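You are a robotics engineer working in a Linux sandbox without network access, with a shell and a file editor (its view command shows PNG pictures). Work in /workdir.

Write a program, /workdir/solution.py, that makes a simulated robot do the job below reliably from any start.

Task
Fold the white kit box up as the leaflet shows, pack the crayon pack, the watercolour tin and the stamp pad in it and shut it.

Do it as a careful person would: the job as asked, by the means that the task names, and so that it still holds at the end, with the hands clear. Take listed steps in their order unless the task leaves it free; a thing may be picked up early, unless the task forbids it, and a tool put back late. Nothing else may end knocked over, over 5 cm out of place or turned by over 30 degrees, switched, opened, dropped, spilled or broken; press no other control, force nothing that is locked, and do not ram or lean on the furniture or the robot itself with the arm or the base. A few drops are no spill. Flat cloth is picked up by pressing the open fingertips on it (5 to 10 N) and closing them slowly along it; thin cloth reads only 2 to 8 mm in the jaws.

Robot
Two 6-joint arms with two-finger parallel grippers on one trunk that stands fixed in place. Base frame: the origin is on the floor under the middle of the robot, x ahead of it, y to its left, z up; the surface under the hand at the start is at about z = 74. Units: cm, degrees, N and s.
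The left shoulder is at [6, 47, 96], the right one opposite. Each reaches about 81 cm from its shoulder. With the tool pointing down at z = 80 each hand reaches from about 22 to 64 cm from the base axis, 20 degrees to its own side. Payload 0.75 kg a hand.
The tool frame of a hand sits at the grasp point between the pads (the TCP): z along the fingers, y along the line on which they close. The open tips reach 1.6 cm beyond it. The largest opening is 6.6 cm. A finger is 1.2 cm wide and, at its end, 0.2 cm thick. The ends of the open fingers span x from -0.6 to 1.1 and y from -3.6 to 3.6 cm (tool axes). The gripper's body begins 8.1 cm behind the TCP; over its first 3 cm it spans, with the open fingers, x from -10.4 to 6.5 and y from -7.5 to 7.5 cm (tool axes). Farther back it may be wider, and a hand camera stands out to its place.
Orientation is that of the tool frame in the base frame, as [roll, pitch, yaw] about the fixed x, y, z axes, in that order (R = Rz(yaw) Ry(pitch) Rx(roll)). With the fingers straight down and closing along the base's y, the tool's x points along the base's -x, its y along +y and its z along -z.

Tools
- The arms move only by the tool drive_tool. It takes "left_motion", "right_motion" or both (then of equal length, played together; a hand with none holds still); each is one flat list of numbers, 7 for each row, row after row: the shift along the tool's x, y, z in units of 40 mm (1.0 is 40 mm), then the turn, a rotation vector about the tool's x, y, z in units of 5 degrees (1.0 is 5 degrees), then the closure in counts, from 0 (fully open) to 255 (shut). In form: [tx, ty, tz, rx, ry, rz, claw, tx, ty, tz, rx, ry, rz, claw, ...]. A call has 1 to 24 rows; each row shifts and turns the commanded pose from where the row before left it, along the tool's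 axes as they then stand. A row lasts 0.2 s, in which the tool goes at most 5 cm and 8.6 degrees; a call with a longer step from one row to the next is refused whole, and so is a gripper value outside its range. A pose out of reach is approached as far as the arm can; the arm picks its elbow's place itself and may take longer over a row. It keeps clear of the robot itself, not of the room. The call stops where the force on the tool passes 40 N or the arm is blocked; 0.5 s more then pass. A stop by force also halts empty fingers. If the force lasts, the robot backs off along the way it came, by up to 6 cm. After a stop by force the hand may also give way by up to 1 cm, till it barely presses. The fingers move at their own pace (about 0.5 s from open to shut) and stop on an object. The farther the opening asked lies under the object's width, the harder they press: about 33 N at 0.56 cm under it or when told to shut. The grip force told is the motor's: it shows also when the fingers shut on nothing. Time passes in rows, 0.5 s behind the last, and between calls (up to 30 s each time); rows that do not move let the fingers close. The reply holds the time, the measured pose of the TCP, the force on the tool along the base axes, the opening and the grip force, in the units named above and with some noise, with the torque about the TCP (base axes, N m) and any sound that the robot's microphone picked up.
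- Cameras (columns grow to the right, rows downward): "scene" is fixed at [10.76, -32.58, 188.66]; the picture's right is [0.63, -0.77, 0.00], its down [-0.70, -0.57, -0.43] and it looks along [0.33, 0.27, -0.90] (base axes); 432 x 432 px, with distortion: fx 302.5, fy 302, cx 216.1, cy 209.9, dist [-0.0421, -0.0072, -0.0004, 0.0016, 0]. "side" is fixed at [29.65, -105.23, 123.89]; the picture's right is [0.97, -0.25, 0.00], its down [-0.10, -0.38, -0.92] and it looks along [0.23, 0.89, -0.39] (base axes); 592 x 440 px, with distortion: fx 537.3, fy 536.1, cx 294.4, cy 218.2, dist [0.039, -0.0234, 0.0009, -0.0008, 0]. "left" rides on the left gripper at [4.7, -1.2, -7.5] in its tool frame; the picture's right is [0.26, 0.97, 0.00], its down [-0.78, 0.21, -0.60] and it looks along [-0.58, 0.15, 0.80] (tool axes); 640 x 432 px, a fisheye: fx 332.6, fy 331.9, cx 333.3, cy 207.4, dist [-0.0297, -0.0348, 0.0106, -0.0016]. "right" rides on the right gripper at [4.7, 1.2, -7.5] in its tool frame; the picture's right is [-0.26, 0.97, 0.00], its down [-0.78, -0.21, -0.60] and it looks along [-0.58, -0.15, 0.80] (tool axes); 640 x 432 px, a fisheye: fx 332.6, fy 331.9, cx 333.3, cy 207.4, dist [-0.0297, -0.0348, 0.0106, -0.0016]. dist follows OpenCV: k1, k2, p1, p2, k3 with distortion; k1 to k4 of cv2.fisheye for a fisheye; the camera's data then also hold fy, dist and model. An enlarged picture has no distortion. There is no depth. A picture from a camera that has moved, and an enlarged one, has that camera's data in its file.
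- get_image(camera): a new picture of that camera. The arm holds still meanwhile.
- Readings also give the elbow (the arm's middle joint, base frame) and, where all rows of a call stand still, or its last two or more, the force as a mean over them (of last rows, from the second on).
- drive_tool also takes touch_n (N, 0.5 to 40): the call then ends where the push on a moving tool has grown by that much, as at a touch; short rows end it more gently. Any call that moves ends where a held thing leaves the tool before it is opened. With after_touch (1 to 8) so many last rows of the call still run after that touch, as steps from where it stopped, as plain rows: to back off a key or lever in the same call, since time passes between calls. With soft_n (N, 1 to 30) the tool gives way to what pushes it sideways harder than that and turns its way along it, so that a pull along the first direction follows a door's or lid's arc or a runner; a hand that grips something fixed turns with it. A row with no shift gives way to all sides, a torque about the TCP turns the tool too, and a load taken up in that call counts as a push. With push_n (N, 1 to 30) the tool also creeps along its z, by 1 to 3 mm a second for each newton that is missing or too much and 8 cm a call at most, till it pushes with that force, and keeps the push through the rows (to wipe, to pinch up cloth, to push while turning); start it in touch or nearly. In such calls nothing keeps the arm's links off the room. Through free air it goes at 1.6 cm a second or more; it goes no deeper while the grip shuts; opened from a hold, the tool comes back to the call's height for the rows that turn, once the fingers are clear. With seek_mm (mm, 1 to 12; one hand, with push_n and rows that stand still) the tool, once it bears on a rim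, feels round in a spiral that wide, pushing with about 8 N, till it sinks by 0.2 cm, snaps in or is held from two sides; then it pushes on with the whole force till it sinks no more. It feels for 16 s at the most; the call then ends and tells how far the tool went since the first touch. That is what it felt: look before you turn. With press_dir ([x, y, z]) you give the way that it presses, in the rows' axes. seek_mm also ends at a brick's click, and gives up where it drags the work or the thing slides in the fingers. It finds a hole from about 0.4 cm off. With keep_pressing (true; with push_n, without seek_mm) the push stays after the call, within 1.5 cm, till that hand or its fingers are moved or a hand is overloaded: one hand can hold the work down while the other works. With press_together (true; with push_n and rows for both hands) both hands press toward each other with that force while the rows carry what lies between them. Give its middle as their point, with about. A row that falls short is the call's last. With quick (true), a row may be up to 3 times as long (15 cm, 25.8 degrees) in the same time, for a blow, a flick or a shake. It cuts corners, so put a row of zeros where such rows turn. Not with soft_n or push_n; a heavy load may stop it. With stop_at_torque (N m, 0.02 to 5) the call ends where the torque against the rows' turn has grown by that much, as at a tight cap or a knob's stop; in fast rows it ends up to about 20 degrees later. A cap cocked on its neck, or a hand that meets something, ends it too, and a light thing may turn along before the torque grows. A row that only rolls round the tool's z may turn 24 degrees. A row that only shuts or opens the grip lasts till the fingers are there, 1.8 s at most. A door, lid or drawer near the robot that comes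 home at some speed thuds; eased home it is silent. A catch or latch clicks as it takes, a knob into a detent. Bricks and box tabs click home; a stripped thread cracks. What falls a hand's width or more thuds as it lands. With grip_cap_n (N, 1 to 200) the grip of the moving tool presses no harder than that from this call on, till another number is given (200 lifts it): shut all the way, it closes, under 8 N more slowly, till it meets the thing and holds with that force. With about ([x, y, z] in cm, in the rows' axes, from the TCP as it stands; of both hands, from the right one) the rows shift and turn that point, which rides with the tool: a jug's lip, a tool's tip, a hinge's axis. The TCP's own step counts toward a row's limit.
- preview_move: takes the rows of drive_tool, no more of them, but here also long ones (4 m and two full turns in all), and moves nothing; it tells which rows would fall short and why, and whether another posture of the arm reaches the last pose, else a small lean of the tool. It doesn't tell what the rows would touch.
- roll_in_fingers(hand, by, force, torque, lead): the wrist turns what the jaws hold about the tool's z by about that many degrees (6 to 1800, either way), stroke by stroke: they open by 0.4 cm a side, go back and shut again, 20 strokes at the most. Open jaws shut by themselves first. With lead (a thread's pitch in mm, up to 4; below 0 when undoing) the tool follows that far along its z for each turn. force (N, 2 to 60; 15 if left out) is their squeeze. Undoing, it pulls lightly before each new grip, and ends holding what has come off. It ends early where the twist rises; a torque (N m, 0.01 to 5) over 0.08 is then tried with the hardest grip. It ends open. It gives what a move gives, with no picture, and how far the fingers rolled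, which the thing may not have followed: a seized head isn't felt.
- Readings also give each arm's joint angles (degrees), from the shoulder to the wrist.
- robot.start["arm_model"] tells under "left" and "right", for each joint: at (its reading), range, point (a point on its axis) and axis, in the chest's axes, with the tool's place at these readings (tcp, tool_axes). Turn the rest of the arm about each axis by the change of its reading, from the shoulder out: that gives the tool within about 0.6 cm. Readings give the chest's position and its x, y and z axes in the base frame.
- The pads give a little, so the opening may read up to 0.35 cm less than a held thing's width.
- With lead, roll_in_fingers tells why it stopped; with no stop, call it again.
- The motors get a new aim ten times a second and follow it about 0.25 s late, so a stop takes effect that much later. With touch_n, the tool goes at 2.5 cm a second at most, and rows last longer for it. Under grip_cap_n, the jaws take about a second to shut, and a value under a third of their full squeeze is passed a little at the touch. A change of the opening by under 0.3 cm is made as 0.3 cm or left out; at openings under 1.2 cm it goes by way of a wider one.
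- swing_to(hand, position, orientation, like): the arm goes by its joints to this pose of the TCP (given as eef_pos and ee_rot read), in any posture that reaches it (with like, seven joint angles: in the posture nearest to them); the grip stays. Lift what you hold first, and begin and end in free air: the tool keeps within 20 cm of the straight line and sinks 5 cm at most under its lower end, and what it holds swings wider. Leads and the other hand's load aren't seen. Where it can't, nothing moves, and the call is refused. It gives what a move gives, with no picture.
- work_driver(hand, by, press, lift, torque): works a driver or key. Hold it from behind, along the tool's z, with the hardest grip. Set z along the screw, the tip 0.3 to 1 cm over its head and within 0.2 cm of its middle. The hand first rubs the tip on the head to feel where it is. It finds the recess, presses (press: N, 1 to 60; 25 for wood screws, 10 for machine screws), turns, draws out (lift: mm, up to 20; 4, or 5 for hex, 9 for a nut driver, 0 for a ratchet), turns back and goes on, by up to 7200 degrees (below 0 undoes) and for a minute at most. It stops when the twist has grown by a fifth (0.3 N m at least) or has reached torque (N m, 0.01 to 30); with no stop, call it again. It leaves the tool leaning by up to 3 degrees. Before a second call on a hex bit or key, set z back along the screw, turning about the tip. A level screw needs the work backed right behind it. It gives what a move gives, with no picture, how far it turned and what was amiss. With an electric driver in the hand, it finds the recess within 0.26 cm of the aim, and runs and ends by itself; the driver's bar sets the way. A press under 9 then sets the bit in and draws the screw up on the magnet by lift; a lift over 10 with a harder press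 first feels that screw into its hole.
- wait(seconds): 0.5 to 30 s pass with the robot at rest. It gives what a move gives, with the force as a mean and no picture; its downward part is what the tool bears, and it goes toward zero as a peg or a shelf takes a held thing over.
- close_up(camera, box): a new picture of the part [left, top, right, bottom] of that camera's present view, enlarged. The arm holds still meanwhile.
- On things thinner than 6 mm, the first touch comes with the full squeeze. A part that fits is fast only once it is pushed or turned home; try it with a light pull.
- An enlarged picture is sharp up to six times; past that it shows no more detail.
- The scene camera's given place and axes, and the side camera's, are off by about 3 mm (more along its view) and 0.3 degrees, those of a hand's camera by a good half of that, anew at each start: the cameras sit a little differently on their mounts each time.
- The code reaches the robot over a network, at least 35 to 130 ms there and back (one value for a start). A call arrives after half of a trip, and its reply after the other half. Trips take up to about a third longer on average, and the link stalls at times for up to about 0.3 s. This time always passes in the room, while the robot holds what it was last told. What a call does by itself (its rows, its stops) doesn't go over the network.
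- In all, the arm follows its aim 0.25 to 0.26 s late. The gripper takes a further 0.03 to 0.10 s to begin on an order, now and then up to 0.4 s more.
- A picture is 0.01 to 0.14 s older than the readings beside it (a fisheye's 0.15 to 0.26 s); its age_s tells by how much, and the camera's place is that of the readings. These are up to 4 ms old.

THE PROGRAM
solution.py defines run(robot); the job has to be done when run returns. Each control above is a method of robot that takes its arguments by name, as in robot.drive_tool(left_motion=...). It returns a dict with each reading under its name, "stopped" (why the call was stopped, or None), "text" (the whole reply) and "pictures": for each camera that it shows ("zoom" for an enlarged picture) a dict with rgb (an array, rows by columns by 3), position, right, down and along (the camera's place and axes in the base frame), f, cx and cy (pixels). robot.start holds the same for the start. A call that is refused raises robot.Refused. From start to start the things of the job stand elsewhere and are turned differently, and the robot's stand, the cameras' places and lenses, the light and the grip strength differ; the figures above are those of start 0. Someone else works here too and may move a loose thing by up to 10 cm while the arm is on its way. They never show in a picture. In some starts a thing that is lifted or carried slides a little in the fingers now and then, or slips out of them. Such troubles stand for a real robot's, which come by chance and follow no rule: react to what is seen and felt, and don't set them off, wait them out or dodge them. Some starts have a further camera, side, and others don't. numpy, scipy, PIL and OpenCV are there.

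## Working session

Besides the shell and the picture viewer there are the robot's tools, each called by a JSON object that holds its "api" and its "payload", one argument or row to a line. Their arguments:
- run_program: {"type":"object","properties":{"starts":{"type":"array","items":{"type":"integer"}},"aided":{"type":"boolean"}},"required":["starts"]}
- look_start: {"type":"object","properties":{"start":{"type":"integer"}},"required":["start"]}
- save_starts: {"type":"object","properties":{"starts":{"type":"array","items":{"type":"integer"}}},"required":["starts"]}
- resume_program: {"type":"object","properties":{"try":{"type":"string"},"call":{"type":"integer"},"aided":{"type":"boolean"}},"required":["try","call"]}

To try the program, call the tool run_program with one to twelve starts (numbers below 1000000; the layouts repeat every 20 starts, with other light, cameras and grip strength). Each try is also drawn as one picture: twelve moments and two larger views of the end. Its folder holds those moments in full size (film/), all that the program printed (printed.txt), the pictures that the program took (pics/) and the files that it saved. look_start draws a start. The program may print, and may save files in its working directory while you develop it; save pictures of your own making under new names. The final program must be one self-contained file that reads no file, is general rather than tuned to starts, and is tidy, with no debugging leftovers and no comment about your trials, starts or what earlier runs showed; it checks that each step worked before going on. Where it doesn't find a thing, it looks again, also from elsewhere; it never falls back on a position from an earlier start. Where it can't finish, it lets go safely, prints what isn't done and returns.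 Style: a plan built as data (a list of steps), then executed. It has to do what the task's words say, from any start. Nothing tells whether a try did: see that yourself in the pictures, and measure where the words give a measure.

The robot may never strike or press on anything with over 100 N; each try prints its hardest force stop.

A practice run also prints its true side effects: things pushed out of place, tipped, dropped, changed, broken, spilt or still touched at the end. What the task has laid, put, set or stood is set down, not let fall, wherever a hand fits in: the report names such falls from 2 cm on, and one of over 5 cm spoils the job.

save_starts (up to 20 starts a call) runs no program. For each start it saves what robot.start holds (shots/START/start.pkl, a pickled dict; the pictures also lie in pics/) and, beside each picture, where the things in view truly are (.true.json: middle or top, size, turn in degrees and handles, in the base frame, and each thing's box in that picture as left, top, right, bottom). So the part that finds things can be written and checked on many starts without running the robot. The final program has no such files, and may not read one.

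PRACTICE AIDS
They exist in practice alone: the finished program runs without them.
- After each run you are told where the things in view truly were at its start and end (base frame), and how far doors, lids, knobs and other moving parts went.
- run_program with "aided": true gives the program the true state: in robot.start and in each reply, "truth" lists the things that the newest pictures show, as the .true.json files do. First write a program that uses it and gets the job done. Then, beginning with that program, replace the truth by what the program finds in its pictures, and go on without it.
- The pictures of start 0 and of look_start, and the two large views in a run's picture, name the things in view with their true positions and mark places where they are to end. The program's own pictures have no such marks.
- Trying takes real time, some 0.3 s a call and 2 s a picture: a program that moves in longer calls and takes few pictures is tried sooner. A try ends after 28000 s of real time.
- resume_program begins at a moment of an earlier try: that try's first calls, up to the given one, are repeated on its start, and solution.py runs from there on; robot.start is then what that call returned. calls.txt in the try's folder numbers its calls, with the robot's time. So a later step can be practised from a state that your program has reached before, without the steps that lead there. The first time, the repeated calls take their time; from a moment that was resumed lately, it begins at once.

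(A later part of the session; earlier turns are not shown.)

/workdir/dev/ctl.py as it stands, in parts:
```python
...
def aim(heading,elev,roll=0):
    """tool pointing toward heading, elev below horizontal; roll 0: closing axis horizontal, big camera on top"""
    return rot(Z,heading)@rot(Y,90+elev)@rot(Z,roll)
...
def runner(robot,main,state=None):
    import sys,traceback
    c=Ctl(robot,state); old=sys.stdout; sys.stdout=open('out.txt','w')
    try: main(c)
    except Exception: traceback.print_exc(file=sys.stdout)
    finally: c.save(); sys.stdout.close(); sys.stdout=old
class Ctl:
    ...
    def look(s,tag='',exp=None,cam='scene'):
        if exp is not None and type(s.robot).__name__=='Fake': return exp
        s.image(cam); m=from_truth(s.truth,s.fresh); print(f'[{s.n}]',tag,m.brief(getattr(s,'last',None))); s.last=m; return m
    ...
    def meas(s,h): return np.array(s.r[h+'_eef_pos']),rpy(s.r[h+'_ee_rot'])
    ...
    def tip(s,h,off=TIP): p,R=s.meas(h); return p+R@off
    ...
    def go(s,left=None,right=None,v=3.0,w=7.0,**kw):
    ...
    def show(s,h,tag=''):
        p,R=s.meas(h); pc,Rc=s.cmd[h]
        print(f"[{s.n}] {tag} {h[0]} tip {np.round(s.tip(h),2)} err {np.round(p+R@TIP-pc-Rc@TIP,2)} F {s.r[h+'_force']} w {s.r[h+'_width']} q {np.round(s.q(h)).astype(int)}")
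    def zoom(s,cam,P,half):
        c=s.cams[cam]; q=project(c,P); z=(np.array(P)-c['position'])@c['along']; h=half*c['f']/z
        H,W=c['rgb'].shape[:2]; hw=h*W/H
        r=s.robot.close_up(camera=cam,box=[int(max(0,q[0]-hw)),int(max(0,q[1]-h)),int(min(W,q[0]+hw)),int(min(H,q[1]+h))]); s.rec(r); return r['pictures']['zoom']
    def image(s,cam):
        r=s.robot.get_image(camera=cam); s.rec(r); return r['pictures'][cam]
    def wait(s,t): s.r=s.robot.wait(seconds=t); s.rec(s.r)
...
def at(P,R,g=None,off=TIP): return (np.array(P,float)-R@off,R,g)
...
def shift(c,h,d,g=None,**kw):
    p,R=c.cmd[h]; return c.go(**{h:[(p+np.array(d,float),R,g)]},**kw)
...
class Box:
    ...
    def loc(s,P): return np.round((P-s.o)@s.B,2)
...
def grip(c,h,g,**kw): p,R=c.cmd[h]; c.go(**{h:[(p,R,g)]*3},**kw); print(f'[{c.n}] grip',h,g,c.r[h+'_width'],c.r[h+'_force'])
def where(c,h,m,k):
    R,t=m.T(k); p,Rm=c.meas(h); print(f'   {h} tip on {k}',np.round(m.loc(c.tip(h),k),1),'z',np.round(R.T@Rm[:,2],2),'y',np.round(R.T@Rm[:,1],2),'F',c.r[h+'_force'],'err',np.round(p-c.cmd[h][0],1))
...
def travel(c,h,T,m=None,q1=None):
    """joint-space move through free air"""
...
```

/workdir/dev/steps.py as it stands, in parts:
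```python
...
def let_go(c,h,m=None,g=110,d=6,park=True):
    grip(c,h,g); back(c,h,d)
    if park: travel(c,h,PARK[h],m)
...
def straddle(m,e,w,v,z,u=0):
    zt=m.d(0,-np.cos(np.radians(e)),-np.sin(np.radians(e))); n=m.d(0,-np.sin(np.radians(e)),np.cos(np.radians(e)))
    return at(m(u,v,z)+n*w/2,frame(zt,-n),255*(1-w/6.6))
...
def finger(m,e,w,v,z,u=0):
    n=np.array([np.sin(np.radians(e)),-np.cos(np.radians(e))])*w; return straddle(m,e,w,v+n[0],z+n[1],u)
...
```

```bash
cd /workdir && ls start0 start0/pics runs/049_start4 runs/049_start4/pics | head -80; cat v.sh o.sh m.sh; cat dev/dry.py dev/opt.py; cat runs/049_start4/out.txt; cat runs/047_start4/out.txt
```

```text
runs/049_start4:
calls.txt
film
film.png
log.pkl
out.txt
pics
printed.txt
solution.py

runs/049_start4/pics:
222_scene.json
222_scene.png
223_scene.json
223_scene.png
227_scene.json
227_scene.png
229_scene.json
229_scene.png
231_scene.json
231_scene.png
233_scene.json
233_scene.png
235_scene.json
235_scene.png
237_scene.json
237_scene.png
240_scene.json
240_scene.png
242_scene.json
242_scene.png
243_zoom.json
243_zoom.png
246_scene.json
246_scene.png
247_zoom.json
247_zoom.png

start0:
pics

start0/pics:
000_left.json
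000_left.png
000_right.json
000_right.png
000_scene.json
000_scene.png
000_side.json
000_side.png
#!/bin/bash
# out.txt + montage of the newest run's non-scene pictures
cd /workdir; ./o.sh | cut -c1-220; rm -f tmp/a.png; d=$(ls -d runs/*/ | tail -1); python3 dev/mont.py ${1:-3} ${2:-440} $(ls $d/pics/*.png | grep -v -e /000_ -e scene | sed -n "${3:-1,\$}p")
#!/bin/bash
d=$(ls -d /workdir/runs/*/ | tail -1); echo $d; cat $d/out.txt
#!/bin/bash
# montage of the newest run: m.sh cols width [sed range]
rm -f /workdir/tmp/a.png
d=$(ls -d /workdir/runs/*/ | tail -1)
python3 /workdir/dev/mont.py $1 $2 $(ls $d/pics/*.png | grep -v /000_ | sed -n "${3:-1,\$}p")
"""offline dry run of solution.py: python3 dev/dry.py START | RUNDIR CALL"""
import sys,os,pickle,json,importlib.util
sys.path.insert(0,'/workdir/dev'); from ctl import *
class Fake:
    class Refused(Exception): pass
    def __init__(s):
        if len(sys.argv)>2:
            d=pickle.load(open(sys.argv[1]+'/log.pkl','rb')); e=[x for x in d['log'] if x['n']<=int(sys.argv[2])][-1]
            s.start=dict([x for x in d['log'] if x['n']<=int(sys.argv[2]) and 'left_eef_pos' in x['r']][-1]['r']); s.start['pictures']=d['cams']; s.cmd=dict(e['cmd']); s.start['truth']=[t for t in e['truth'].values() if t['name'].replace('white kit box ','') in e.get('fresh',e['truth'])]
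        else:
            s.start=pickle.load(open(f'/workdir/shots/{sys.argv[1]}/start.pkl','rb'))
            s.start['truth']=json.load(open(f'/workdir/shots/{sys.argv[1]}/pics/000_scene.true.json'))['things']
            s.cmd={h:(np.array(s.start[h+'_eef_pos']),rpy(s.start[h+'_ee_rot'])) for h in('left','right')}
        s.r={k:v for k,v in s.start.items() if k!='truth'}; s.r['text']=''; s.r['stopped']=None
    def drive_tool(s,**k):
        r=dict(s.r)
        for h in('left','right'):
            if h+'_motion' not in k: continue
            p,R=s.cmd[h]; q=np.array(r[h+'_joint angles'])[[0,1,3,4,5,6]]
            for row in np.reshape(k[h+'_motion'],(-1,7)):
                assert np.linalg.norm(row[:3])<=1.25 and np.linalg.norm(row[3:6])<=1.72,row
                p=p+R@row[:3]*4; R=R@Rot.from_rotvec(row[3:6]*5,degrees=True).as_matrix(); q=ik(h,p,R,q); g=row[6]
            s.cmd[h]=(p,R); low=hand_pts(h,p,R,width(g))[:,2].min(); up=max(0,74.2-low)
            r[h+'_eef_pos']=list(p+Z*up); r[h+'_ee_rot']=list(Rot.from_matrix(R).as_euler('xyz',degrees=True)); r[h+'_force']=[0,0,10*(up>0)]
            r[h+'_joint angles']=list(np.insert(q,2,0)); r[h+'_width']=width(g)
        s.r=r; return r
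    def close_up(s,**k): return {'pictures':{'zoom':None}}
    def get_image(s,camera): return {'pictures':{camera:None}}
    def wait(s,**k): return s.r
f=Fake(); spec=importlib.util.spec_from_file_location('sol','/workdir/solution.py'); m=importlib.util.module_from_spec(spec); spec.loader.exec_module(m)
os.chdir('/workdir/tmp'); m.run(f)
t=open('out.txt').read()
print(t if os.environ.get('V') else '\n'.join(l[:200] for l in t.split('\n') if re.search('CLOSE|Error|solution.py',l)) or 'dry ok')
import sys; sys.path.insert(0,'/workdir/dev')
from ctl import *
_V={}
def verts(h,g):
    k=(h,g>128)
    if k not in _V: _V[k]=hand_pts(h,np.zeros(3),np.eye(3),0 if g>128 else 6.6)[::3]
    return _V[k]
def bx(P,lo,hi): return np.maximum(np.array(lo)-P,P-np.array(hi)).max(1).min()
def room(P): return {'platform':bx(P,[-40,-70,81.5],[18,70,83.3])/2,'tub':bx(P,[64,-18,70],[90,20,85])/2.5,'leaflet':bx(P,[63,-60,70],[90,-17,98])/2.5,'goods':bx(P,[26,21,70],[66,42,76.5])/2}
def arm(S,tag,h,way,q=None,table=True):
    for p,R,g in way:
        q=ik(h,p,R,q)
        if q is None: put(S,tag+' reach',-(np.linalg.norm(p-R[:,2]*L3-SH[h])-60)/5); continue
        put(S,tag+' limit',np.minimum(q-LO,HI-q).min()/18); put(S,tag+' elbow',(q[2]-OFF)/45); put(S,tag+' wrist',abs(q[4])/20)
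        P=verts(h,g)@R.T+p
        for k,v in room(P).items(): put(S,tag+' '+k,v)
        if table: put(S,tag+' table',0.5+bx(P,[24.3,-64,60],[110,55,74])/1.5)
    return q
def blank(S,m):
    P=np.vstack([m.poly(k) for k in PAN])
    for k,v in room(P).items(): put(S,'blank '+k,v)
    put(S,'com',(m(0,-7)[0]-27)/5)
def put(S,k,v): S[k]=min(S.get(k,9),v)
def search(f,lo,hi,n=900,seed=0,x0=None):
    rng=np.random.default_rng(seed); lo=np.array(lo,float); hi=np.array(hi,float)
    def sc(x): v=np.array(list(f(x).values())); return -np.log(np.exp(-6*v).sum())/6
    pop=[lo+(hi-lo)*rng.random(len(lo)) for _ in range(n//4)]+([np.array(x0,float)] if x0 is not None else []); s=[sc(x) for x in pop]
    x=pop[int(np.argmax(s))]; b=max(s); sg=0.15
    for i in range(n):
        y=np.clip(x+(hi-lo)*sg*rng.standard_normal(len(lo))*(rng.random(len(lo))<0.5),lo,hi); t=sc(y)
        if t>b: x,b=y,t
        sg=0.15*(1-i/n)+0.01
    S=f(x); print(np.round(x,1),round(b,2),[(k,round(float(v),2)) for k,v in sorted(S.items(),key=lambda t:t[1])[:5]],flush=True); return x
def tilt(G,s,psi,u=14.0): return G.moved(rot(G.d(0,1,0),-s*psi),G(-u*s,0))
[183]  o [37.7 -0.1 74.1] th 15.8 up [0. 0.] Nf=79 N=76 front=39 top=5 inner=51 Nb=82 Ff=82 F=78 Fb=78 Nw=1
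[187]  o [37.7 -0.  74.1] th 16 up [-0.  0.] Nf=85 front=76 top=8 inner=67 Ff=86
   aim 7 7.7 B,A [ 7.4  7.2 12.8  3.5] [-5.1, 6.2, 3.8]
[189]  o [37.7 -0.  74.1] th 16 up [-0.  0.] Nf=86 front=80 inner=71 Ff=87
   aim 5 7.7 B,A [ 4.9  7.7 10.3  3.9] [-5.8, 6.6, 3.1]
[191]  o [37.7 -0.  74.1] th 16 up [-0.  0.] Nf=87 top=10 inner=78
   aim 4.5 6.9 B,A [ 4.4  7.  10.   3.6] [-4.1, 6.7, 3.5]
[193]  o [37.7 -0.  74.1] th 16 up [-0.  0.] Nf=92 front=83
   aim 4.3 6.1 B,A [4.  6.8 9.7 3.4] [-3.6, 4.5, 6.5]
[195]  o [37.7 -0.  74.1] th 16 up [0. 0.] Nf=97 front=87 top=8 inner=81 Ff=92
   aim 4.7 4.6 B,A [3.6 6.4 9.4 3.2] [-2.7, 1.2, 14.8]
[197]  o [37.7 -0.1 74.1] th 16 up [-0. -0.] Nf=95 N=78 front=85 top=7 inner=88 Ff=90 F=78
   aim 6 3 B,A [4.7 6.1 9.1 4.4] [-2.9, 0.0, 22.5]
[200] near o [37.7  0.2 74.1] th 16 up [-0. -0.] Nf=104 N=82 front=92 top=4 inner=96 Ff=98 F=80
  STOP stopped in row 1 (left hand): the force on the tool passed its limit at 40 N (the readings are from after the 
[201] grip left 255 3.62 [1.3, 0.0, 1.8]
[202] squeezed o [37.8 -0.  74.1] th 16 up [0. 0.] Nf=89 front=88 top=10 inner=94 Ff=90
[204] grip left 120 3.54 [-2.0, 2.8, 1.0]
[206] rest o [37.9 -1.1 74.1] th 16 up [0. 0.] Nf=79 N=80 front=50 top=5 inner=54 Ff=82 F=79
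[208] t309.1  o [37.1  0.3 74.1] th 20.8 up [-0.  0.] Nf=90 N=92 front=90 top=8 inner=82 Nb=82 Ff=100 F=78 Fb=78 Nw=1
  STOP stopped in row 4 (left hand): the held thing left the tool; the commanded pose is now the measured one
[210] t311.3 (70, 4.6, 8.1, 2.8) o [37.5 -0.1 74.1] th 19.6 up [-0.  0.] Nf=109 N=91 front=91 top=11 inner=82 Nb=82 Ff=102 F=79 Fb=78 Nw=1
   left tip on base [-2.3  6.5  4.7] z [ 0.02 -0.46 -0.89] y [-0.03  0.89 -0.46] F [0.5, 1.0, 3.2] err [0. 0. 0.]
[213] t313.1 (80, 4, 8.1, 2.6) o [37.8 -0.3 74.1] th 19.1 up [-0. -0.] Nf=138 N=91 front=92 top=14 inner=82 Nb=82 Ff=103 F=80 Fb=78 Nw=1
   left tip on base [-2.1  6.5  5.1] z [ 0.02 -0.21 -0.98] y [-0.03  0.98 -0.21] F [-10.5, 18.8, 20.3] err [ 0.6 -0.1  2.2]
[216] t314.5 (90, 3.4, 8.1, 2.4) o [37.8 -0.3 74.1] th 18.9 up [-0.  0.] Nf=141 N=91 front=92 top=10 inner=91 Nb=82 Ff=102 F=82 Fb=78 Nw=1
   left tip on base [-2.   6.5  5.3] z [ 0.01 -0.06 -1.  ] y [-0.03  1.   -0.06] F [-9.6, 17.7, 23.5] err [ 0.8 -0.3  2.8]
[219] t315.8 (90, 2, 8.1, 1.8) o [37.8 -0.4 74.1] th 19.0 up [0. 0.] Nf=121 N=91 front=91 top=3 inner=102 Nb=82 Ff=100 F=83 Fb=78 Nw=1
   left tip on base [-2.   6.7  5.2] z [ 0.01 -0.05 -1.  ] y [-0.02  1.   -0.05] F [-1.2, 5.3, 35.0] err [ 0.9 -0.8  3.3]
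[221] grip right 110 3.78 [-2.6, -3.3, -0.6]
[222] grip left 255 1.65 [-1.4, 6.1, 18.3]
[223] t319.9 squeezed o [38.1 -0.7 74.1] th 20.8 up [-0.  0.] Nf=90 N=86 front=90 top=24 inner=126 Nb=82 Ff=90 F=86 Fb=77 Nw=1
[225] grip left 120 3.54 [2.7, -2.4, 5.3]
  CLOSE 226 (0.8, 'f-', 'd405')
[227] t323.2 rest o [38.  -0.1 74.1] th 23.8 up [ 0. -0.] Nf=85 N=81 front=70 top=11 inner=90 Nb=82 Ff=85 F=79 Fb=77 Nw=1
```

View /workdir/start0/pics/000_scene.png

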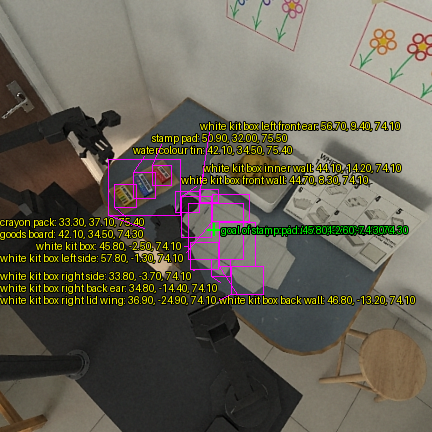

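```bash
cd /workdir && cat > solution.py <<'E'
import sys; sys.path.insert(0,'/workdir/dev')
from steps import *
def run(robot): runner(robot,main,('/workdir/runs/049_start4',195))
def main(c):
    m=c.look('')
    c.zoom('side',m(0,6,5),7); c.zoom('scene',m(0,6,5),11); c.image('left'); c.image('right')
    c.wait(10); m=c.look(''); c.show('left')
E
cat dev/mont.py; cat runs/049_start4/calls.txt | tail -30 | cut -c1-150
```

```text
import sys,glob,numpy as np,cv2,os
from PIL import Image
def mont(files,out,cols=3,w=560):
    ims=[]
    for f in files:
        im=Image.open(f).convert('RGB'); im=np.array(im.resize((w,int(im.height*w/im.width)),Image.LANCZOS))
        cv2.putText(im,os.path.basename(f)[:-4],(4,14),0,0.5,(255,255,0),1); ims.append(im)
    rows=[]
    for i in range(0,len(ims),cols):
        r=ims[i:i+cols]; h=max(x.shape[0] for x in r)
        r=[np.pad(x,((0,h-x.shape[0]),(0,0),(0,0))) for x in r]+[np.zeros((h,w,3),'u1')]*(cols-len(r))
        rows.append(np.hstack(r))
    Image.fromarray(np.vstack(rows)).save(out)
if __name__=='__main__':
    mont(sys.argv[3:],'/workdir/tmp/a.png',int(sys.argv[1]),int(sys.argv[2]))
178 273.1 s get_image
179 273.3 s close_up
180 274.8 s drive_tool
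181 275.8 s drive_tool
182 276.0 s get_image
183 276.1 s get_image
184 281.3 s drive_tool
185 282.2 s drive_tool
186 284.0 s drive_tool
187 284.2 s get_image
188 285.4 s drive_tool
189 285.6 s get_image
190 286.6 s drive_tool
191 286.7 s get_image
192 287.5 s drive_tool
193 287.7 s get_image
194 288.8 s drive_tool
195 288.9 s get_image
196 290.1 s drive_tool
197 290.3 s get_image
198 291.4 s drive_tool
199 292.6 s drive_tool
200 292.8 s get_image
201 294.2 s drive_tool
202 294.4 s get_image
203 294.5 s close_up
204 296.0 s drive_tool
205 297.1 s drive_tool
206 297.2 s get_image
207 297.4 s close_up
```

{"api": "resume_program", "payload": {
  "try": "runs/049_start4",
  "call": 195,
  "aided": true
}}

```text
start 4: the program ran to its end; ended at 301 s after 7 calls; force stops 0; side effects: kit box is still touched; kit box inner is still touched; picture: runs/050_start4/film.png
truly, at the start (base frame, cm): white kit box middle [39.1, -1.5, 74.1], turned -159.0 degrees; crayon pack middle [36.7, 34.2, 75.4], turned -100.0 degrees; white kit box inside top [39.1, -1.6, 74.3], turned -159.0 degrees; watercolour tin middle [45.7, 32.1, 75.4], turned -105.0 degrees; stamp pad middle [54.6, 29.9, 75.5], turned -99.0 degrees; white kit box right front ear middle [24.0, 4.3, 74.1], turned to -0.0 degrees (shut 90.0, open 0.0); white kit box right side middle [27.8, -5.8, 74.1], turned to 0.0 degrees (shut 90.0, open 0.0); white kit box front wall middle [35.2, 8.6, 74.1], turned to -0.0 degrees (shut 90.0, open 0.0); white kit box wall top middle [34.2, 11.4, 74.1], turned to -0.0 degrees (shut 90.0, open 0.0); white kit box inner wall middle [33.1, 14.2, 74.1], turned to -0.0 degrees (shut 90.0, open 0.0); white kit box right back ear middle [31.6, -15.8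, 74.1], turned to 0.0 degrees (shut 90.0, open 0.0); white kit box back wall middle [42.9, -11.6, 74.1], turned to -0.0 degrees (shut 90.0, open 0.0); white kit box left front ear middle [46.5, 12.9, 74.1], turned to -0.0 degrees (shut 90.0, open 0.0); white kit box left side middle [50.3, 2.8, 74.1], turned to 0.0 degrees (shut 90.0, open 0.0); goods board middle [45.7, 32.1, 74.3], turned -103.0 degrees; white kit box left back ear middle [54.2, -7.2, 74.1], turned to 0.0 degrees (shut 90.0, open 0.0)
truly, at the end (base frame, cm): white kit box middle [37.7, 0.0, 74.1], turned -164.0 degrees; crayon pack middle [36.7, 34.2, 75.4], turned -100.0 degrees; white kit box inside top [37.8, -0.2, 74.3], turned -164.0 degrees; watercolour tin middle [45.7, 32.1, 75.4], turned -105.0 degrees; stamp pad middle [54.6, 29.9, 75.5], turned -99.0 degrees; white kit box wall top middle [35.3, 8.4, 79.8], turned to 10.2 degrees (shut 90.0, open 0.0); white kit box inner wall middle [36.1, 5.9, 79.7], turned to 94.4 degrees (shut 90.0, open 0.0); white kit box front wall middle [35.4, 8.1, 76.8], turned to 83.9 degrees (shut 90.0, open 0.0); white kit box left front ear middle [42.2, 9.5, 77.2], turned to 88.3 degrees (shut 90.0, open 0.0); white kit box right front ear middle [29.0, 5.5, 77.2], turned to 93.5 degrees (shut 90.0, open 0.0); white kit box back wall middle [40.7, -10.4, 74.1], turned to 0.0 degrees (shut 90.0, open 0.0); white kit box right back ear middle [33.3, -9.8, 77.2], turned to 82.3 degrees (shut 90.0, open 0.0); white kit box right side middle [28.3, -2.7, 76.8], turned to 81.7 degrees (shut 90.0, open 0.0); white kit box left back ear middle [46.8, -6.2, 77.2], turned to 77.6 degrees (shut 90.0, open 0.0); white kit box left side middle [47.2, 2.7, 76.8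], turned to 80.8 degrees (shut 90.0, open 0.0); white kit box lid middle [43.5, -20.3, 74.1], turned to -0.0 degrees (shut 90.0, open 0.0)
truly, parts that move: white kit box right front ear turns from 90 (shut) to 0 (open) degrees: -0 at the start, -0 to 97.3 on the way, 93.5 at the end; white kit box right side turns from 90 (shut) to 0 (open) degrees: 0 at the start, 0 to 81.7 on the way, 81.7 at the end; white kit box front wall turns from 90 (shut) to 0 (open) degrees: -0 at the start, -0 to 86.6 on the way, 83.9 at the end; white kit box wall top turns from 90 (shut) to 0 (open) degrees: -0 at the start, -0 to 10.2 on the way, 10.2 at the end; white kit box inner wall turns from 90 (shut) to 0 (open) degrees: -0 at the start, -0 to 94.4 on the way, 94.4 at the end; white kit box right back ear turns from 90 (shut) to 0 (open) degrees: 0 at the start, 0 to 82.3 on the way, 82.3 at the end; white kit box back wall turns from 90 (shut) to 0 (open) degrees: -0 at the start, -0 to -0 on the way, 0 at the end; white kit box left front ear turns from 90 (shut) to 0 (open) degrees: -0 at the start, -0 to 92.5 on the way, 88.3 at the end
```

```bash
cd /workdir && ./o.sh; python3 dev/mont.py 2 640 $(ls runs/050_start4/pics/*.png | grep -v -e /000_ -e scene)
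```

```text
/workdir/runs/050_start4/
[196]  o [37.7 -0.  74.1] th 15.8 up [ 0. -0.] Nf=97 N=76 front=86 top=8 inner=82 Nb=82 Ff=92 F=77 Fb=78 Nw=1
[202]  o [37.7  0.  74.1] th 16 up [-0.  0.] Nf=94 N=82 front=84 top=10 inner=94 Ff=88 F=81
[202]  l tip [36.02  6.64 77.88] err [ 1.1  -0.47  1.36] F [2.3, -3.5, 7.4] w 6.59 q [ 49  31 106  31  20  38]
```

View /workdir/tmp/a.png

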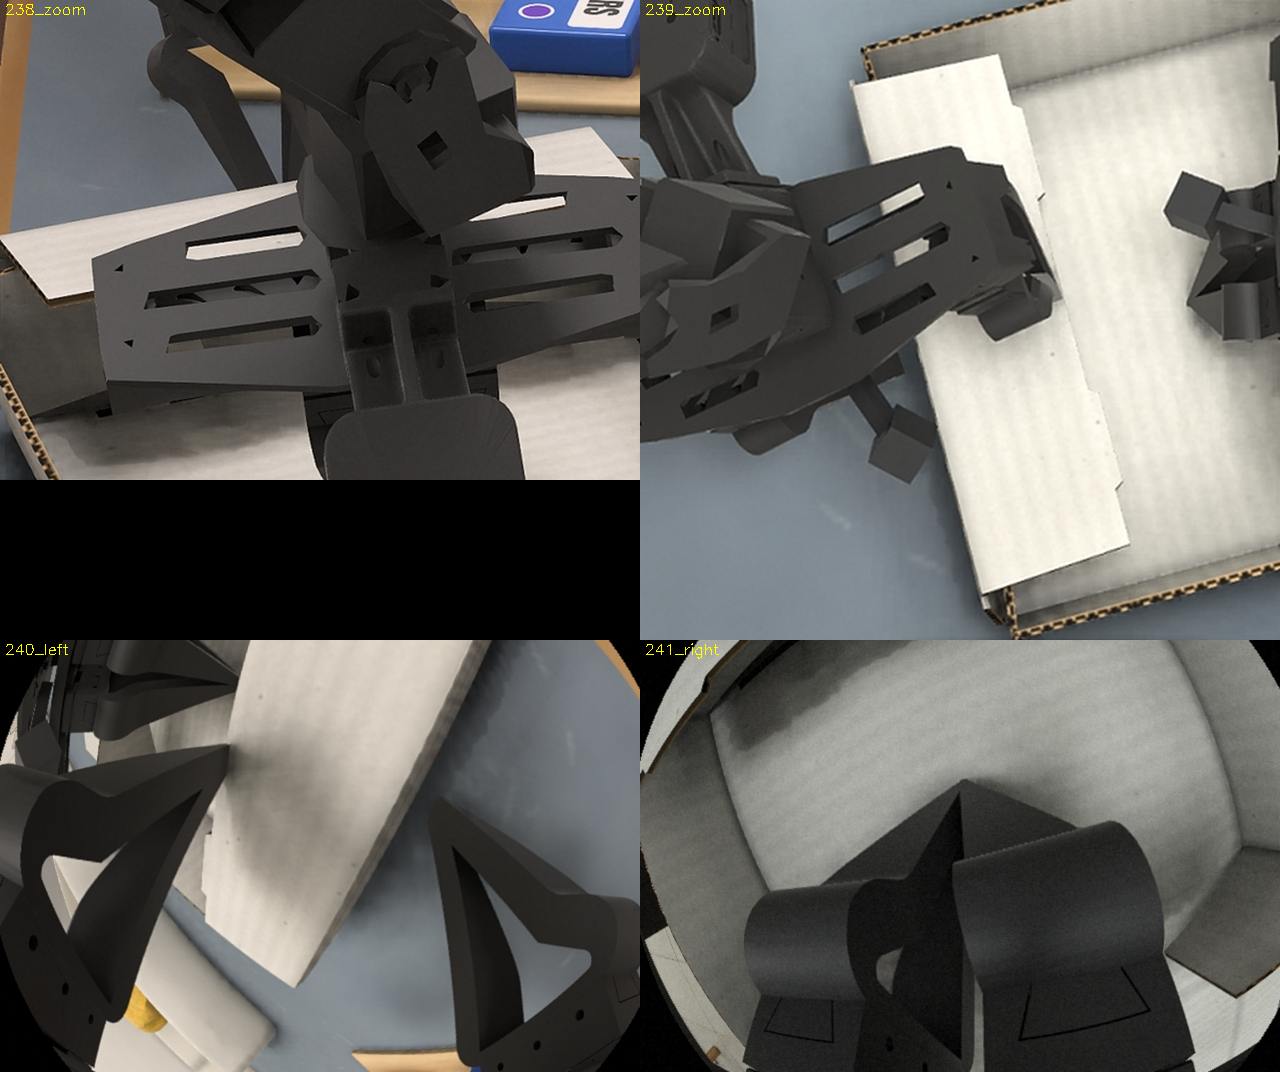

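```bash
cd /workdir && cat > solution.py <<'E'
import sys; sys.path.insert(0,'/workdir/dev')
from steps import *
def run(robot): runner(robot,main,('/workdir/runs/049_start4',195))
def tips(c,m):
    t=m.loc(c.tip('left')+c.meas('left')[1][:,1]*np.array([[-.5],[.5]])*c.r['left_width']); print('     B,A',np.round(t[:,1:],1).ravel(),c.r['left_force'],'err',np.round(m.B.T@(c.meas('left')[0]-c.cmd['left'][0]),1))
def main(c):
    m=c.look(''); e=np.zeros(3)
    for E,w,v,z in [(64,6.6,4.2,4.4),(66,6,4.2,3.8),(68,5.5,4.5,3.0),(72,5,5,2.3),(76,4,5.6,1.8),(80,3,6.2,1.5),(85,2,6.8,1.3)]:
        p,R,g=finger(m,E,w,v,z)
        ok=c.go(left=[(p+e,R,g)],v=0.6,w=3); m1=c.look(str((E,w,v,z))); tips(c,m1)
        if not ok: return
        for i in range(2): c.wait(4); m1=c.look('  w'); tips(c,m1)
        c.image('left')
    shift(c,'right',[0,-3,5]); grip(c,'left',255); m=c.look('squeezed',m); print(c.r['text'][-300:]); c.zoom('side',m(0,8,4),10)
    let_go(c,'left',park=False,g=120); m=c.look('rest',m);  c.zoom('side',m(0,8,4),10); return m
E
python3 dev/dry.py runs/049_start4 195
```

```text
dry ok
```

{"api": "resume_program", "payload": {
  "try": "runs/049_start4",
  "call": 195,
  "aided": true
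}}

```text
start 4: the program ran to its end; ended at 374 s after 59 calls; force stops 0; side effects: kit box front is still touched; kit box inner is still touched; picture: runs/051_start4/film.png
truly, at the start (base frame, cm): white kit box middle [39.1, -1.5, 74.1], turned -159.0 degrees; crayon pack middle [36.7, 34.2, 75.4], turned -100.0 degrees; white kit box inside top [39.1, -1.6, 74.3], turned -159.0 degrees; watercolour tin middle [45.7, 32.1, 75.4], turned -105.0 degrees; stamp pad middle [54.6, 29.9, 75.5], turned -99.0 degrees; white kit box right front ear middle [24.0, 4.3, 74.1], turned to -0.0 degrees (shut 90.0, open 0.0); white kit box right side middle [27.8, -5.8, 74.1], turned to 0.0 degrees (shut 90.0, open 0.0); white kit box front wall middle [35.2, 8.6, 74.1], turned to -0.0 degrees (shut 90.0, open 0.0); white kit box wall top middle [34.2, 11.4, 74.1], turned to -0.0 degrees (shut 90.0, open 0.0); white kit box inner wall middle [33.1, 14.2, 74.1], turned to -0.0 degrees (shut 90.0, open 0.0); white kit box right back ear middle [31.6, -15.8, 74.1], turned to 0.0 degrees (shut 90.0, open 0.0); white kit box back wall middle [42.9, -11.6, 74.1], turned to -0.0 degrees (shut 90.0, open 0.0); white kit box left front ear middle [46.5, 12.9, 74.1], turned to -0.0 degrees (shut 90.0, open 0.0); white kit box left side middle [50.3, 2.8, 74.1], turned to 0.0 degrees (shut 90.0, open 0.0); goods board middle [45.7, 32.1, 74.3], turned -103.0 degrees; white kit box left back ear middle [54.2, -7.2, 74.1], turned to 0.0 degrees (shut 90.0, open 0.0)
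truly, at the end (base frame, cm): white kit box middle [36.9, 2.0, 77.0], turned -161.0 degrees; crayon pack middle [36.7, 34.2, 75.4], turned -100.0 degrees; white kit box inside top [37.0, 1.8, 77.2], turned -161.0 degrees; watercolour tin middle [45.7, 32.1, 75.4], turned -105.0 degrees; stamp pad middle [54.6, 29.9, 75.5], turned -99.0 degrees; white kit box inner wall middle [35.0, 7.4, 81.7], turned to 105.7 degrees (shut 90.0, open 0.0); white kit box front wall middle [34.4, 9.4, 80.8], turned to 87.5 degrees (shut 90.0, open 0.0); white kit box wall top middle [34.5, 8.9, 83.6], turned to 36.6 degrees (shut 90.0, open 0.0); white kit box right back ear middle [33.5, -8.3, 78.7], turned to 82.2 degrees (shut 90.0, open 0.0); white kit box back wall middle [40.5, -8.2, 75.7], turned to 1.8 degrees (shut 90.0, open 0.0); white kit box left front ear middle [40.7, 11.1, 80.8], turned to 89.4 degrees (shut 90.0, open 0.0); white kit box right front ear middle [28.3, 6.8, 80.8], turned to 89.4 degrees (shut 90.0, open 0.0); white kit box left back ear middle [46.1, -4.1, 78.7], turned to 77.5 degrees (shut 90.0, open 0.0); white kit box right side middle [28.1, -1.5, 79.7], turned to 87.3 degrees (shut 90.0, open 0.0); white kit box left side middle [46.0, 4.8, 79.7], turned to 87.3 degrees (shut 90.0, open 0.0); white kit box lid middle [43.8, -17.9, 74.9], turned to 1.8 degrees (shut 90.0, open 0.0)
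truly, parts that move: white kit box right front ear turns from 90 (shut) to 0 (open) degrees: -0 at the start, -0 to 100.1 on the way, 89.4 at the end; white kit box right side turns from 90 (shut) to 0 (open) degrees: 0 at the start, 0 to 87.6 on the way, 87.3 at the end; white kit box front wall turns from 90 (shut) to 0 (open) degrees: -0 at the start, -0 to 90.6 on the way, 87.5 at the end; white kit box wall top turns from 90 (shut) to 0 (open) degrees: -0 at the start, -0 to 57.1 on the way, 36.6 at the end; white kit box inner wall turns from 90 (shut) to 0 (open) degrees: -0 at the start, -0 to 127.6 on the way, 105.7 at the end; white kit box right back ear turns from 90 (shut) to 0 (open) degrees: 0 at the start, 0 to 82.3 on the way, 82.2 at the end; white kit box back wall turns from 90 (shut) to 0 (open) degrees: -0 at the start, -2.4 to 1.8 on the way, 1.8 at the end; white kit box left front ear turns from 90 (shut) to 0 (open) degrees: -0 at the start, -0 to 94.6 on the way, 89.4 at the end
```

```bash
cd /workdir && ./v.sh 3 420
```

```text
/workdir/runs/051_start4/
[196]  o [37.7 -0.  74.1] th 15.8 up [ 0. -0.] Nf=97 N=76 front=87 top=8 inner=82 Nb=82 Ff=92 F=77 Fb=78 Nw=1
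[198] (64, 6.6, 4.2, 4.4) o [37.7 -0.  74.1] th 16 up [-0.  0.] Nf=100 N=77 front=88 inner=83 Ff=95
     B,A [3.5 6.  9.3 3. ] [-4.0, 0.7, 10.1] err [ 0.2 -0.7  1.5]
[200]   w o [37.7 -0.  74.1] th 16 up [-0.  0.] N=79 inner=87 Ff=94 F=79
     B,A [3.6 5.8 9.4 2.7] [-2.8, 0.3, 8.2] err [ 0.2 -0.6  1.3]
[202]   w o [37.7 -0.  74.1] th 16 up [-0.  0.] Nf=98 N=80 inner=89 Ff=92 F=80
     B,A [3.6 5.5 9.5 2.5] [-2.0, 0.0, 7.1] err [ 0.2 -0.5  1.1]
[205] (66, 6, 4.2, 3.8) o [37.7 -0.  74.1] th 16 up [0. 0.] Nf=100 N=81 front=88 inner=91 Ff=94
     B,A [3.6 5.3 9.  2.6] [-4.7, 1.3, 9.4] err [ 0.3 -0.6  1.4]
[207]   w o [37.7  0.  74.1] th 16 up [-0.  0.] Nf=99 N=83 inner=95 Ff=93 F=82
     B,A [3.6 4.9 9.1 2.3] [-2.0, 0.1, 6.0] err [ 0.3 -0.5  1. ]
[209]   w o [37.7  0.  74.1] th 16 up [-0.  0.] Nf=97 N=84 inner=98 Ff=91
     B,A [3.7 4.7 9.2 2.1] [-1.4, -0.2, 5.9] err [ 0.3 -0.4  0.8]
[212] (68, 5.5, 4.5, 3.0) o [37.7  0.  74.1] th 16 up [0. 0.] Nf=89 inner=109 Ff=89 F=84
     B,A [4.1 3.8 9.3 1.6] [-3.5, 1.8, 4.8] err [ 0.3 -0.3  0.7]
[214]   w o [37.7  0.  74.1] th 16 up [-0.  0.] inner=111
     B,A [4.2 3.6 9.3 1.5] [-1.8, 1.9, 3.4] err [ 0.3 -0.2  0.6]
[216]   w o [37.7  0.  74.1] th 16 up [-0.  0.] 
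     B,A [4.2 3.5 9.3 1.4] [-2.3, 0.9, 3.4] err [ 0.3 -0.2  0.5]
[219] (72, 5, 5, 2.3) o [37.7  0.1 74.2] th 16 up [ 0. -0.] N=86 front=90 inner=124 F=86
     B,A [4.9 2.7 9.6 1.1] [-3.2, 2.9, 4.3] err [ 0.4 -0.   0.4]
[221]   w o [37.7  0.1 74.1] th 16 up [ 0. -0.] 
     B,A [4.9 2.7 9.6 1.1] [-2.1, 1.6, 4.4] err [ 0.4 -0.1  0.4]
[223]   w o [37.7  0.1 74.1] th 16 up [ 0. -0.] 
     B,A [4.9 2.6 9.6 1.1] [-1.1, 1.7, 3.5] err [ 0.4 -0.   0.3]
[226] (76, 4, 5.6, 1.8) o [37.7  0.2 74.1] th 16 up [-0. -0.] top=14 inner=127
     B,A [5.2 2.4 9.1 1.4] [-4.7, 3.6, 5.6] err [ 0.5 -0.2  0.6]
[228]   w o [37.7  0.2 74.2] th 16 up [-0. -0.] 
     B,A [5.2 2.3 9.1 1.3] [-3.8, 2.4, 4.6] err [ 0.4 -0.2  0.5]
[230]   w o [37.7  0.2 74.2] th 16 up [-0. -0.] 
     B,A [5.2 2.3 9.1 1.3] [-1.8, 1.9, 4.8] err [ 0.4 -0.2  0.5]
  STOP stopped in row 2 (left hand): the held thing left the tool; the commanded pose is now the measured one
[234] (80, 3, 6.2, 1.5) o [37.6  0.3 74.2] th 16 up [-0. -0.] top=23 inner=126
     B,A [5.6 2.  8.6 1.4] [1.2, 0.7, 0.5] err [ 0.3 -0.2  0.5]
[236]   w o [37.6  0.3 74.2] th 16 up [-0.  0.] 
     B,A [5.6 2.  8.6 1.4] [0.7, -0.4, 1.1] err [ 0.2 -0.2  0.5]
[238]   w o [37.6  0.3 74.2] th 16 up [-0.  0.] 
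     B,A [5.6 2.  8.6 1.4] [-0.2, 0.4, 2.6] err [ 0.2 -0.2  0.5]
[241] (85, 2, 6.8, 1.3) o [37.5  0.4 74.2] th 17 up [-0.  0.] top=36 inner=124
     B,A [6.4 1.7 8.5 1.5] [-5.5, 7.2, 1.4] err [0.1 0.1 0.4]
[243]   w o [37.5  0.3 74.2] th 17 up [0. 0.] 
     B,A [6.4 1.7 8.5 1.5] [-4.4, 5.6, 0.6] err [0.1 0.1 0.5]
[245]   w o [37.6  0.3 74.2] th 17 up [-0.  0.] 
     B,A [6.4 1.7 8.5 1.5] [-2.5, 4.0, 1.2] err [0.1 0.  0.5]
[248] grip left 255 0.81 [0.2, -0.5, 1.2]
[249] squeezed o [38.  -0.4 75.2] th 19 up [ 0. -7.] top=57 inner=123 back=-2 lid=-1
ht_width: 0.0
right_finger_force: 25.9
right_joint angles: [45.5, 35.4, 0.0, 94.0, 32.5, 35.0, 112.3]
right_elbow: [21.6, -31.08, 117.0]
left joints allow a turn about the tool's z of: [240.0, -110.0]
chest position: [0.0, -0.01, 96.01]
chest axes: [[1.0, 0.0, 0.0], [0.0, 1.0, 0.0], [0.0, 0.0, 1.0]]
[251] grip left 120 3.51 [-1.7, 1.3, 2.5]
[253] rest o [36.9  2.  77. ] th 19 up [0. 8.] front=88 top=37 inner=106 back=2 lid=2
```

```bash
cd /workdir
cat > solution.py <<'E'
import sys; sys.path.insert(0,'/workdir/dev')
from steps import *
def run(robot): runner(robot,main,('/workdir/runs/051_start4',245))
def main(c):
    m=c.look('')
    shift(c,'right',[0,-3,6])
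    c.go(left=[straddle(m,92,1.4,7.82,1.8)],v=1,w=3); grip(c,'left',255); m1=c.look('squeezed',m); where(c,'left',m1,'base')
    R=aim(m.th+70,38,180); P=m1(-6.5,9.3,5.0)
    travel(c,'right',at(P+Z*3,R,255),m1); c.image('right')
    for i in range(6):
        ok=shift(c,'right',[0,0,-2 if i==0 else -0.7]); m1=c.look('press',m); where(c,'right',m1,'base'); print(c.r['left_width'])
    c.zoom('side',m(0,8,4),10)
    let_go(c,'left',park=False,g=120); shift(c,'right',[0,-3,7]); m=c.look('rest',m);  c.zoom('side',m(0,8,4),10); c.image('right')
E
python3 dev/dry.py runs/051_start4 245
```

```text
  CLOSE 250 (-0.7, 'cam', 'f+')
  CLOSE 252 (-0.8, 'cam', 'f+')
  CLOSE 253 (-0.7, 'cam', 'f+')
  CLOSE 254 (-0.7, 'cam', 'f+')
  CLOSE 255 (-0.3, 'cam', 'f+')
  CLOSE 256 (-0.2, 'cam', 'cam')
  CLOSE 257 (-0.5, 'cam', 'cam')
  CLOSE 259 (-0.5, 'cam', 'cam')
  CLOSE 260 (-0.2, 'cam', 'cam')
  CLOSE 261 (0.9, 'cam', 'cam')
```

```bash
cd /workdir && sed -i 's/straddle(m,92,1.4,7.82,1.8)\]/straddle(m,85,2,7.8,1.5,2.5),straddle(m,92,1.4,7.82,1.8,2.5)]/; s/P=m1(-6.5,9.3,5.0)/P=m1(-7.5,9.3,5.0)/; s/aim(m.th+70,38,180)/aim(m.th+62,38,180)/' solution.py; python3 dev/dry.py runs/051_start4 245
```

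```text
  CLOSE room 253 right (np.float64(0.3), 'platform')
  CLOSE room 254 right (np.float64(0.2), 'platform')
  CLOSE room 255 right (np.float64(0.1), 'platform')
  CLOSE room 256 right (np.float64(0.1), 'platform')
  CLOSE room 257 right (np.float64(0.1), 'platform')
  CLOSE room 261 right (np.float64(0.2), 'platform')
```

```bash
cd /workdir && sed -i 's/aim(m.th+62,38,180)/aim(m.th+70,38,180)/' solution.py; python3 dev/dry.py runs/051_start4 245
```

```text
dry ok
```

{"api": "resume_program", "payload": {
  "try": "runs/051_start4",
  "call": 245,
  "aided": true
}}

```text
start 4: the program ran to its end; ended at 390 s after 27 calls; force stops 0; side effects: none; picture: runs/052_start4/film.png
truly, at the start (base frame, cm): white kit box middle [39.1, -1.5, 74.1], turned -159.0 degrees; crayon pack middle [36.7, 34.2, 75.4], turned -100.0 degrees; white kit box inside top [39.1, -1.6, 74.3], turned -159.0 degrees; watercolour tin middle [45.7, 32.1, 75.4], turned -105.0 degrees; stamp pad middle [54.6, 29.9, 75.5], turned -99.0 degrees; white kit box right front ear middle [24.0, 4.3, 74.1], turned to -0.0 degrees (shut 90.0, open 0.0); white kit box right side middle [27.8, -5.8, 74.1], turned to 0.0 degrees (shut 90.0, open 0.0); white kit box front wall middle [35.2, 8.6, 74.1], turned to -0.0 degrees (shut 90.0, open 0.0); white kit box wall top middle [34.2, 11.4, 74.1], turned to -0.0 degrees (shut 90.0, open 0.0); white kit box inner wall middle [33.1, 14.2, 74.1], turned to -0.0 degrees (shut 90.0, open 0.0); white kit box right back ear middle [31.6, -15.8, 74.1], turned to 0.0 degrees (shut 90.0, open 0.0); white kit box back wall middle [42.9, -11.6, 74.1], turned to -0.0 degrees (shut 90.0, open 0.0); white kit box left front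 ear middle [46.5, 12.9, 74.1], turned to -0.0 degrees (shut 90.0, open 0.0); white kit box left side middle [50.3, 2.8, 74.1], turned to 0.0 degrees (shut 90.0, open 0.0); goods board middle [45.7, 32.1, 74.3], turned -103.0 degrees; white kit box left back ear middle [54.2, -7.2, 74.1], turned to 0.0 degrees (shut 90.0, open 0.0)
truly, at the end (base frame, cm): white kit box middle [40.9, -2.7, 74.2], turned -155.0 degrees; crayon pack middle [36.7, 34.2, 75.4], turned -100.0 degrees; white kit box inside top [40.9, -2.9, 74.3], turned -155.0 degrees; watercolour tin middle [45.7, 32.1, 75.4], turned -105.0 degrees; stamp pad middle [54.6, 29.9, 75.5], turned -99.0 degrees; white kit box inner wall middle [37.1, 5.5, 79.9], turned to 75.1 degrees (shut 90.0, open 0.0); white kit box wall top middle [36.1, 7.7, 78.7], turned to 33.0 degrees (shut 90.0, open 0.0); white kit box front wall middle [36.8, 6.2, 76.3], turned to 52.1 degrees (shut 90.0, open 0.0); white kit box right front ear middle [31.0, 2.0, 77.2], turned to 80.0 degrees (shut 90.0, open 0.0); white kit box left front ear middle [43.9, 7.7, 77.3], turned to 82.4 degrees (shut 90.0, open 0.0); white kit box right side middle [31.9, -6.8, 76.8], turned to 80.4 degrees (shut 90.0, open 0.0); white kit box left side middle [49.9, 1.4, 76.8], turned to 78.9 degrees (shut 90.0, open 0.0); white kit box right back ear middle [37.9, -13.1, 77.2], turned to 82.2 degrees (shut 90.0, open 0.0); white kit box left back ear middle [50.8, -7.4, 77.3], turned to 77.5 degrees (shut 90.0, open 0.0); white kit box back wall middle [45.3, -12.5, 74.2], turned to -0.0 degrees (shut 90.0, open 0.0); goods board middle [45.7, 32.1, 74.3], turned -103.0 degrees
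truly, parts that move: white kit box right front ear turns from 90 (shut) to 0 (open) degrees: -0 at the start, -0 to 100.1 on the way, 80 at the end; white kit box right side turns from 90 (shut) to 0 (open) degrees: 0 at the start, 0 to 87.9 on the way, 80.4 at the end; white kit box front wall turns from 90 (shut) to 0 (open) degrees: -0 at the start, -0 to 90.5 on the way, 52.1 at the end; white kit box wall top turns from 90 (shut) to 0 (open) degrees: -0 at the start, -0 to 59.7 on the way, 33 at the end; white kit box inner wall turns from 90 (shut) to 0 (open) degrees: -0 at the start, -0 to 127.6 on the way, 75.1 at the end; white kit box right back ear turns from 90 (shut) to 0 (open) degrees: 0 at the start, 0 to 82.3 on the way, 82.2 at the end; white kit box back wall turns from 90 (shut) to 0 (open) degrees: -0 at the start, -0.9 to 1.1 on the way, -0 at the end; white kit box left front ear turns from 90 (shut) to 0 (open) degrees: -0 at the start, -0 to 94.6 on the way, 82.4 at the end
```

```bash
cd /workdir && ./v.sh 2 500
```

```text
/workdir/runs/052_start4/
[246]  o [37.6  0.3 74.2] th 17.5 up [-0.  0.] Nf=90 N=87 front=90 top=37 inner=124 Nb=82 Ff=90 F=87 Fb=78 Nw=1
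  STOP stopped in row 6 (left hand): the held thing left the tool; the commanded pose is now the measured one
[250] grip left 255 0.81 [-6.1, 7.5, 0.9]
[251] squeezed o [40.3  0.1 74.8] th 21 up [-0.  1.] top=58 inner=122 back=-1
   left tip on base [0.4 8.1 1.6] z [ 0.    0.03 -1.  ] y [0.06 1.   0.03] F [-6.1, 7.5, 0.9] err [0.  0.  0.5]
  CLOSE 252 (0.8, 'cam', 'f+')
  CLOSE 254 (0.6, 'cam', 'f+')
[255] press o [40.3  0.1 74.8] th 21 up [-0.  1.] top=59 inner=121
   right tip on base [-7.1  9.8  7.1] z [ 0.32  0.73 -0.61] y [ 0.92 -0.39  0.02] F [-1.6, -1.1, 2.3] err [0.3 0.6 1.1]
0.81
  CLOSE 256 (0.6, 'cam', 'f+')
[257] press o [40.3  0.1 74.8] th 21 up [-0.  0.] 
   right tip on base [-7.   9.7  6.4] z [ 0.33  0.73 -0.61] y [ 0.92 -0.4   0.02] F [-2.0, -2.7, 2.2] err [0.3 0.5 1. ]
0.81
  CLOSE 258 (0.6, 'cam', 'f+')
[259] press o [40.4  0.1 74.8] th 21 up [0. 1.] 
   right tip on base [-7.   9.7  5.8] z [ 0.33  0.72 -0.61] y [ 0.92 -0.4   0.02] F [-3.4, -5.6, 6.3] err [0.4 0.5 1.2]
0.81
  CLOSE 260 (0.5, 'cam', 'f+')
[261] press o [40.4  0.2 74.6] th 21 up [2. 1.] back=1
   right tip on base [-7.   9.7  5.8] z [ 0.3   0.73 -0.62] y [ 0.92 -0.39 -0.02] F [-4.1, -6.0, 8.7] err [0.3 0.6 1.4]
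0.81
  CLOSE 262 (0.8, 'cam', 'f+')
[263] press o [40.5  0.2 74.7] th 20 up [3. 0.] 
   right tip on base [-6.9  9.9  5.7] z [ 0.29  0.74 -0.61] y [ 0.92 -0.39 -0.04] F [-5.4, -7.0, 10.6] err [0.3 0.8 1.9]
0.81
  CLOSE 264 (0.7, 'cam', 'cam')
[265] press o [40.5  0.2 74.7] th 20 up [ 3. -0.] 
   right tip on base [-6.7 10.1  5.7] z [ 0.29  0.75 -0.6 ] y [ 0.92 -0.38 -0.03] F [-5.1, -7.4, 14.4] err [0.3 1.  2.6]
0.81
  CLOSE 267 (0.7, 'cam', 'cam')
[267] grip left 120 3.54 [-2.8, 4.4, 0.7]
  CLOSE 268 (0.6, 'cam', 'cam')
  CLOSE 269 (1.1, 'cam', 'cam')
[270] rest o [40.8 -2.7 74.2] th 24 up [ 0. -0.] Nf=80 N=80 front=52 top=33 inner=75 Ff=82 F=79
```

```bash
cd /workdir && cat > solution.py <<'E'
import sys; sys.path.insert(0,'/workdir/dev')
from steps import *
def run(robot): runner(robot,main,('/workdir/runs/052_start4',255))
def main(c):
    m=c.look('')
    grip(c,'left',255,grip_cap_n=5); m1=c.look('light',m); print(c.r['left_finger_force'])
    shift(c,'left',[0,0,-1.0],grip_cap_n=5); m1=c.look('down',m)
    for i in range(6):
        ok=shift(c,'right',[0,0,-2 if i==0 else -0.7]); m1=c.look('press',m); where(c,'right',m1,'base'); print(c.r['left_width'])
    c.wait(5); c.look('w')
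    c.zoom('side',m(0,8,4),10)
    let_go(c,'left',park=False,g=120); shift(c,'right',[0,-3,9]); m=c.look('rest',m);  c.zoom('side',m(0,8,4),10); c.image('right')
E
cat > rp.txt <<E
E
```

```text
(no output)
```

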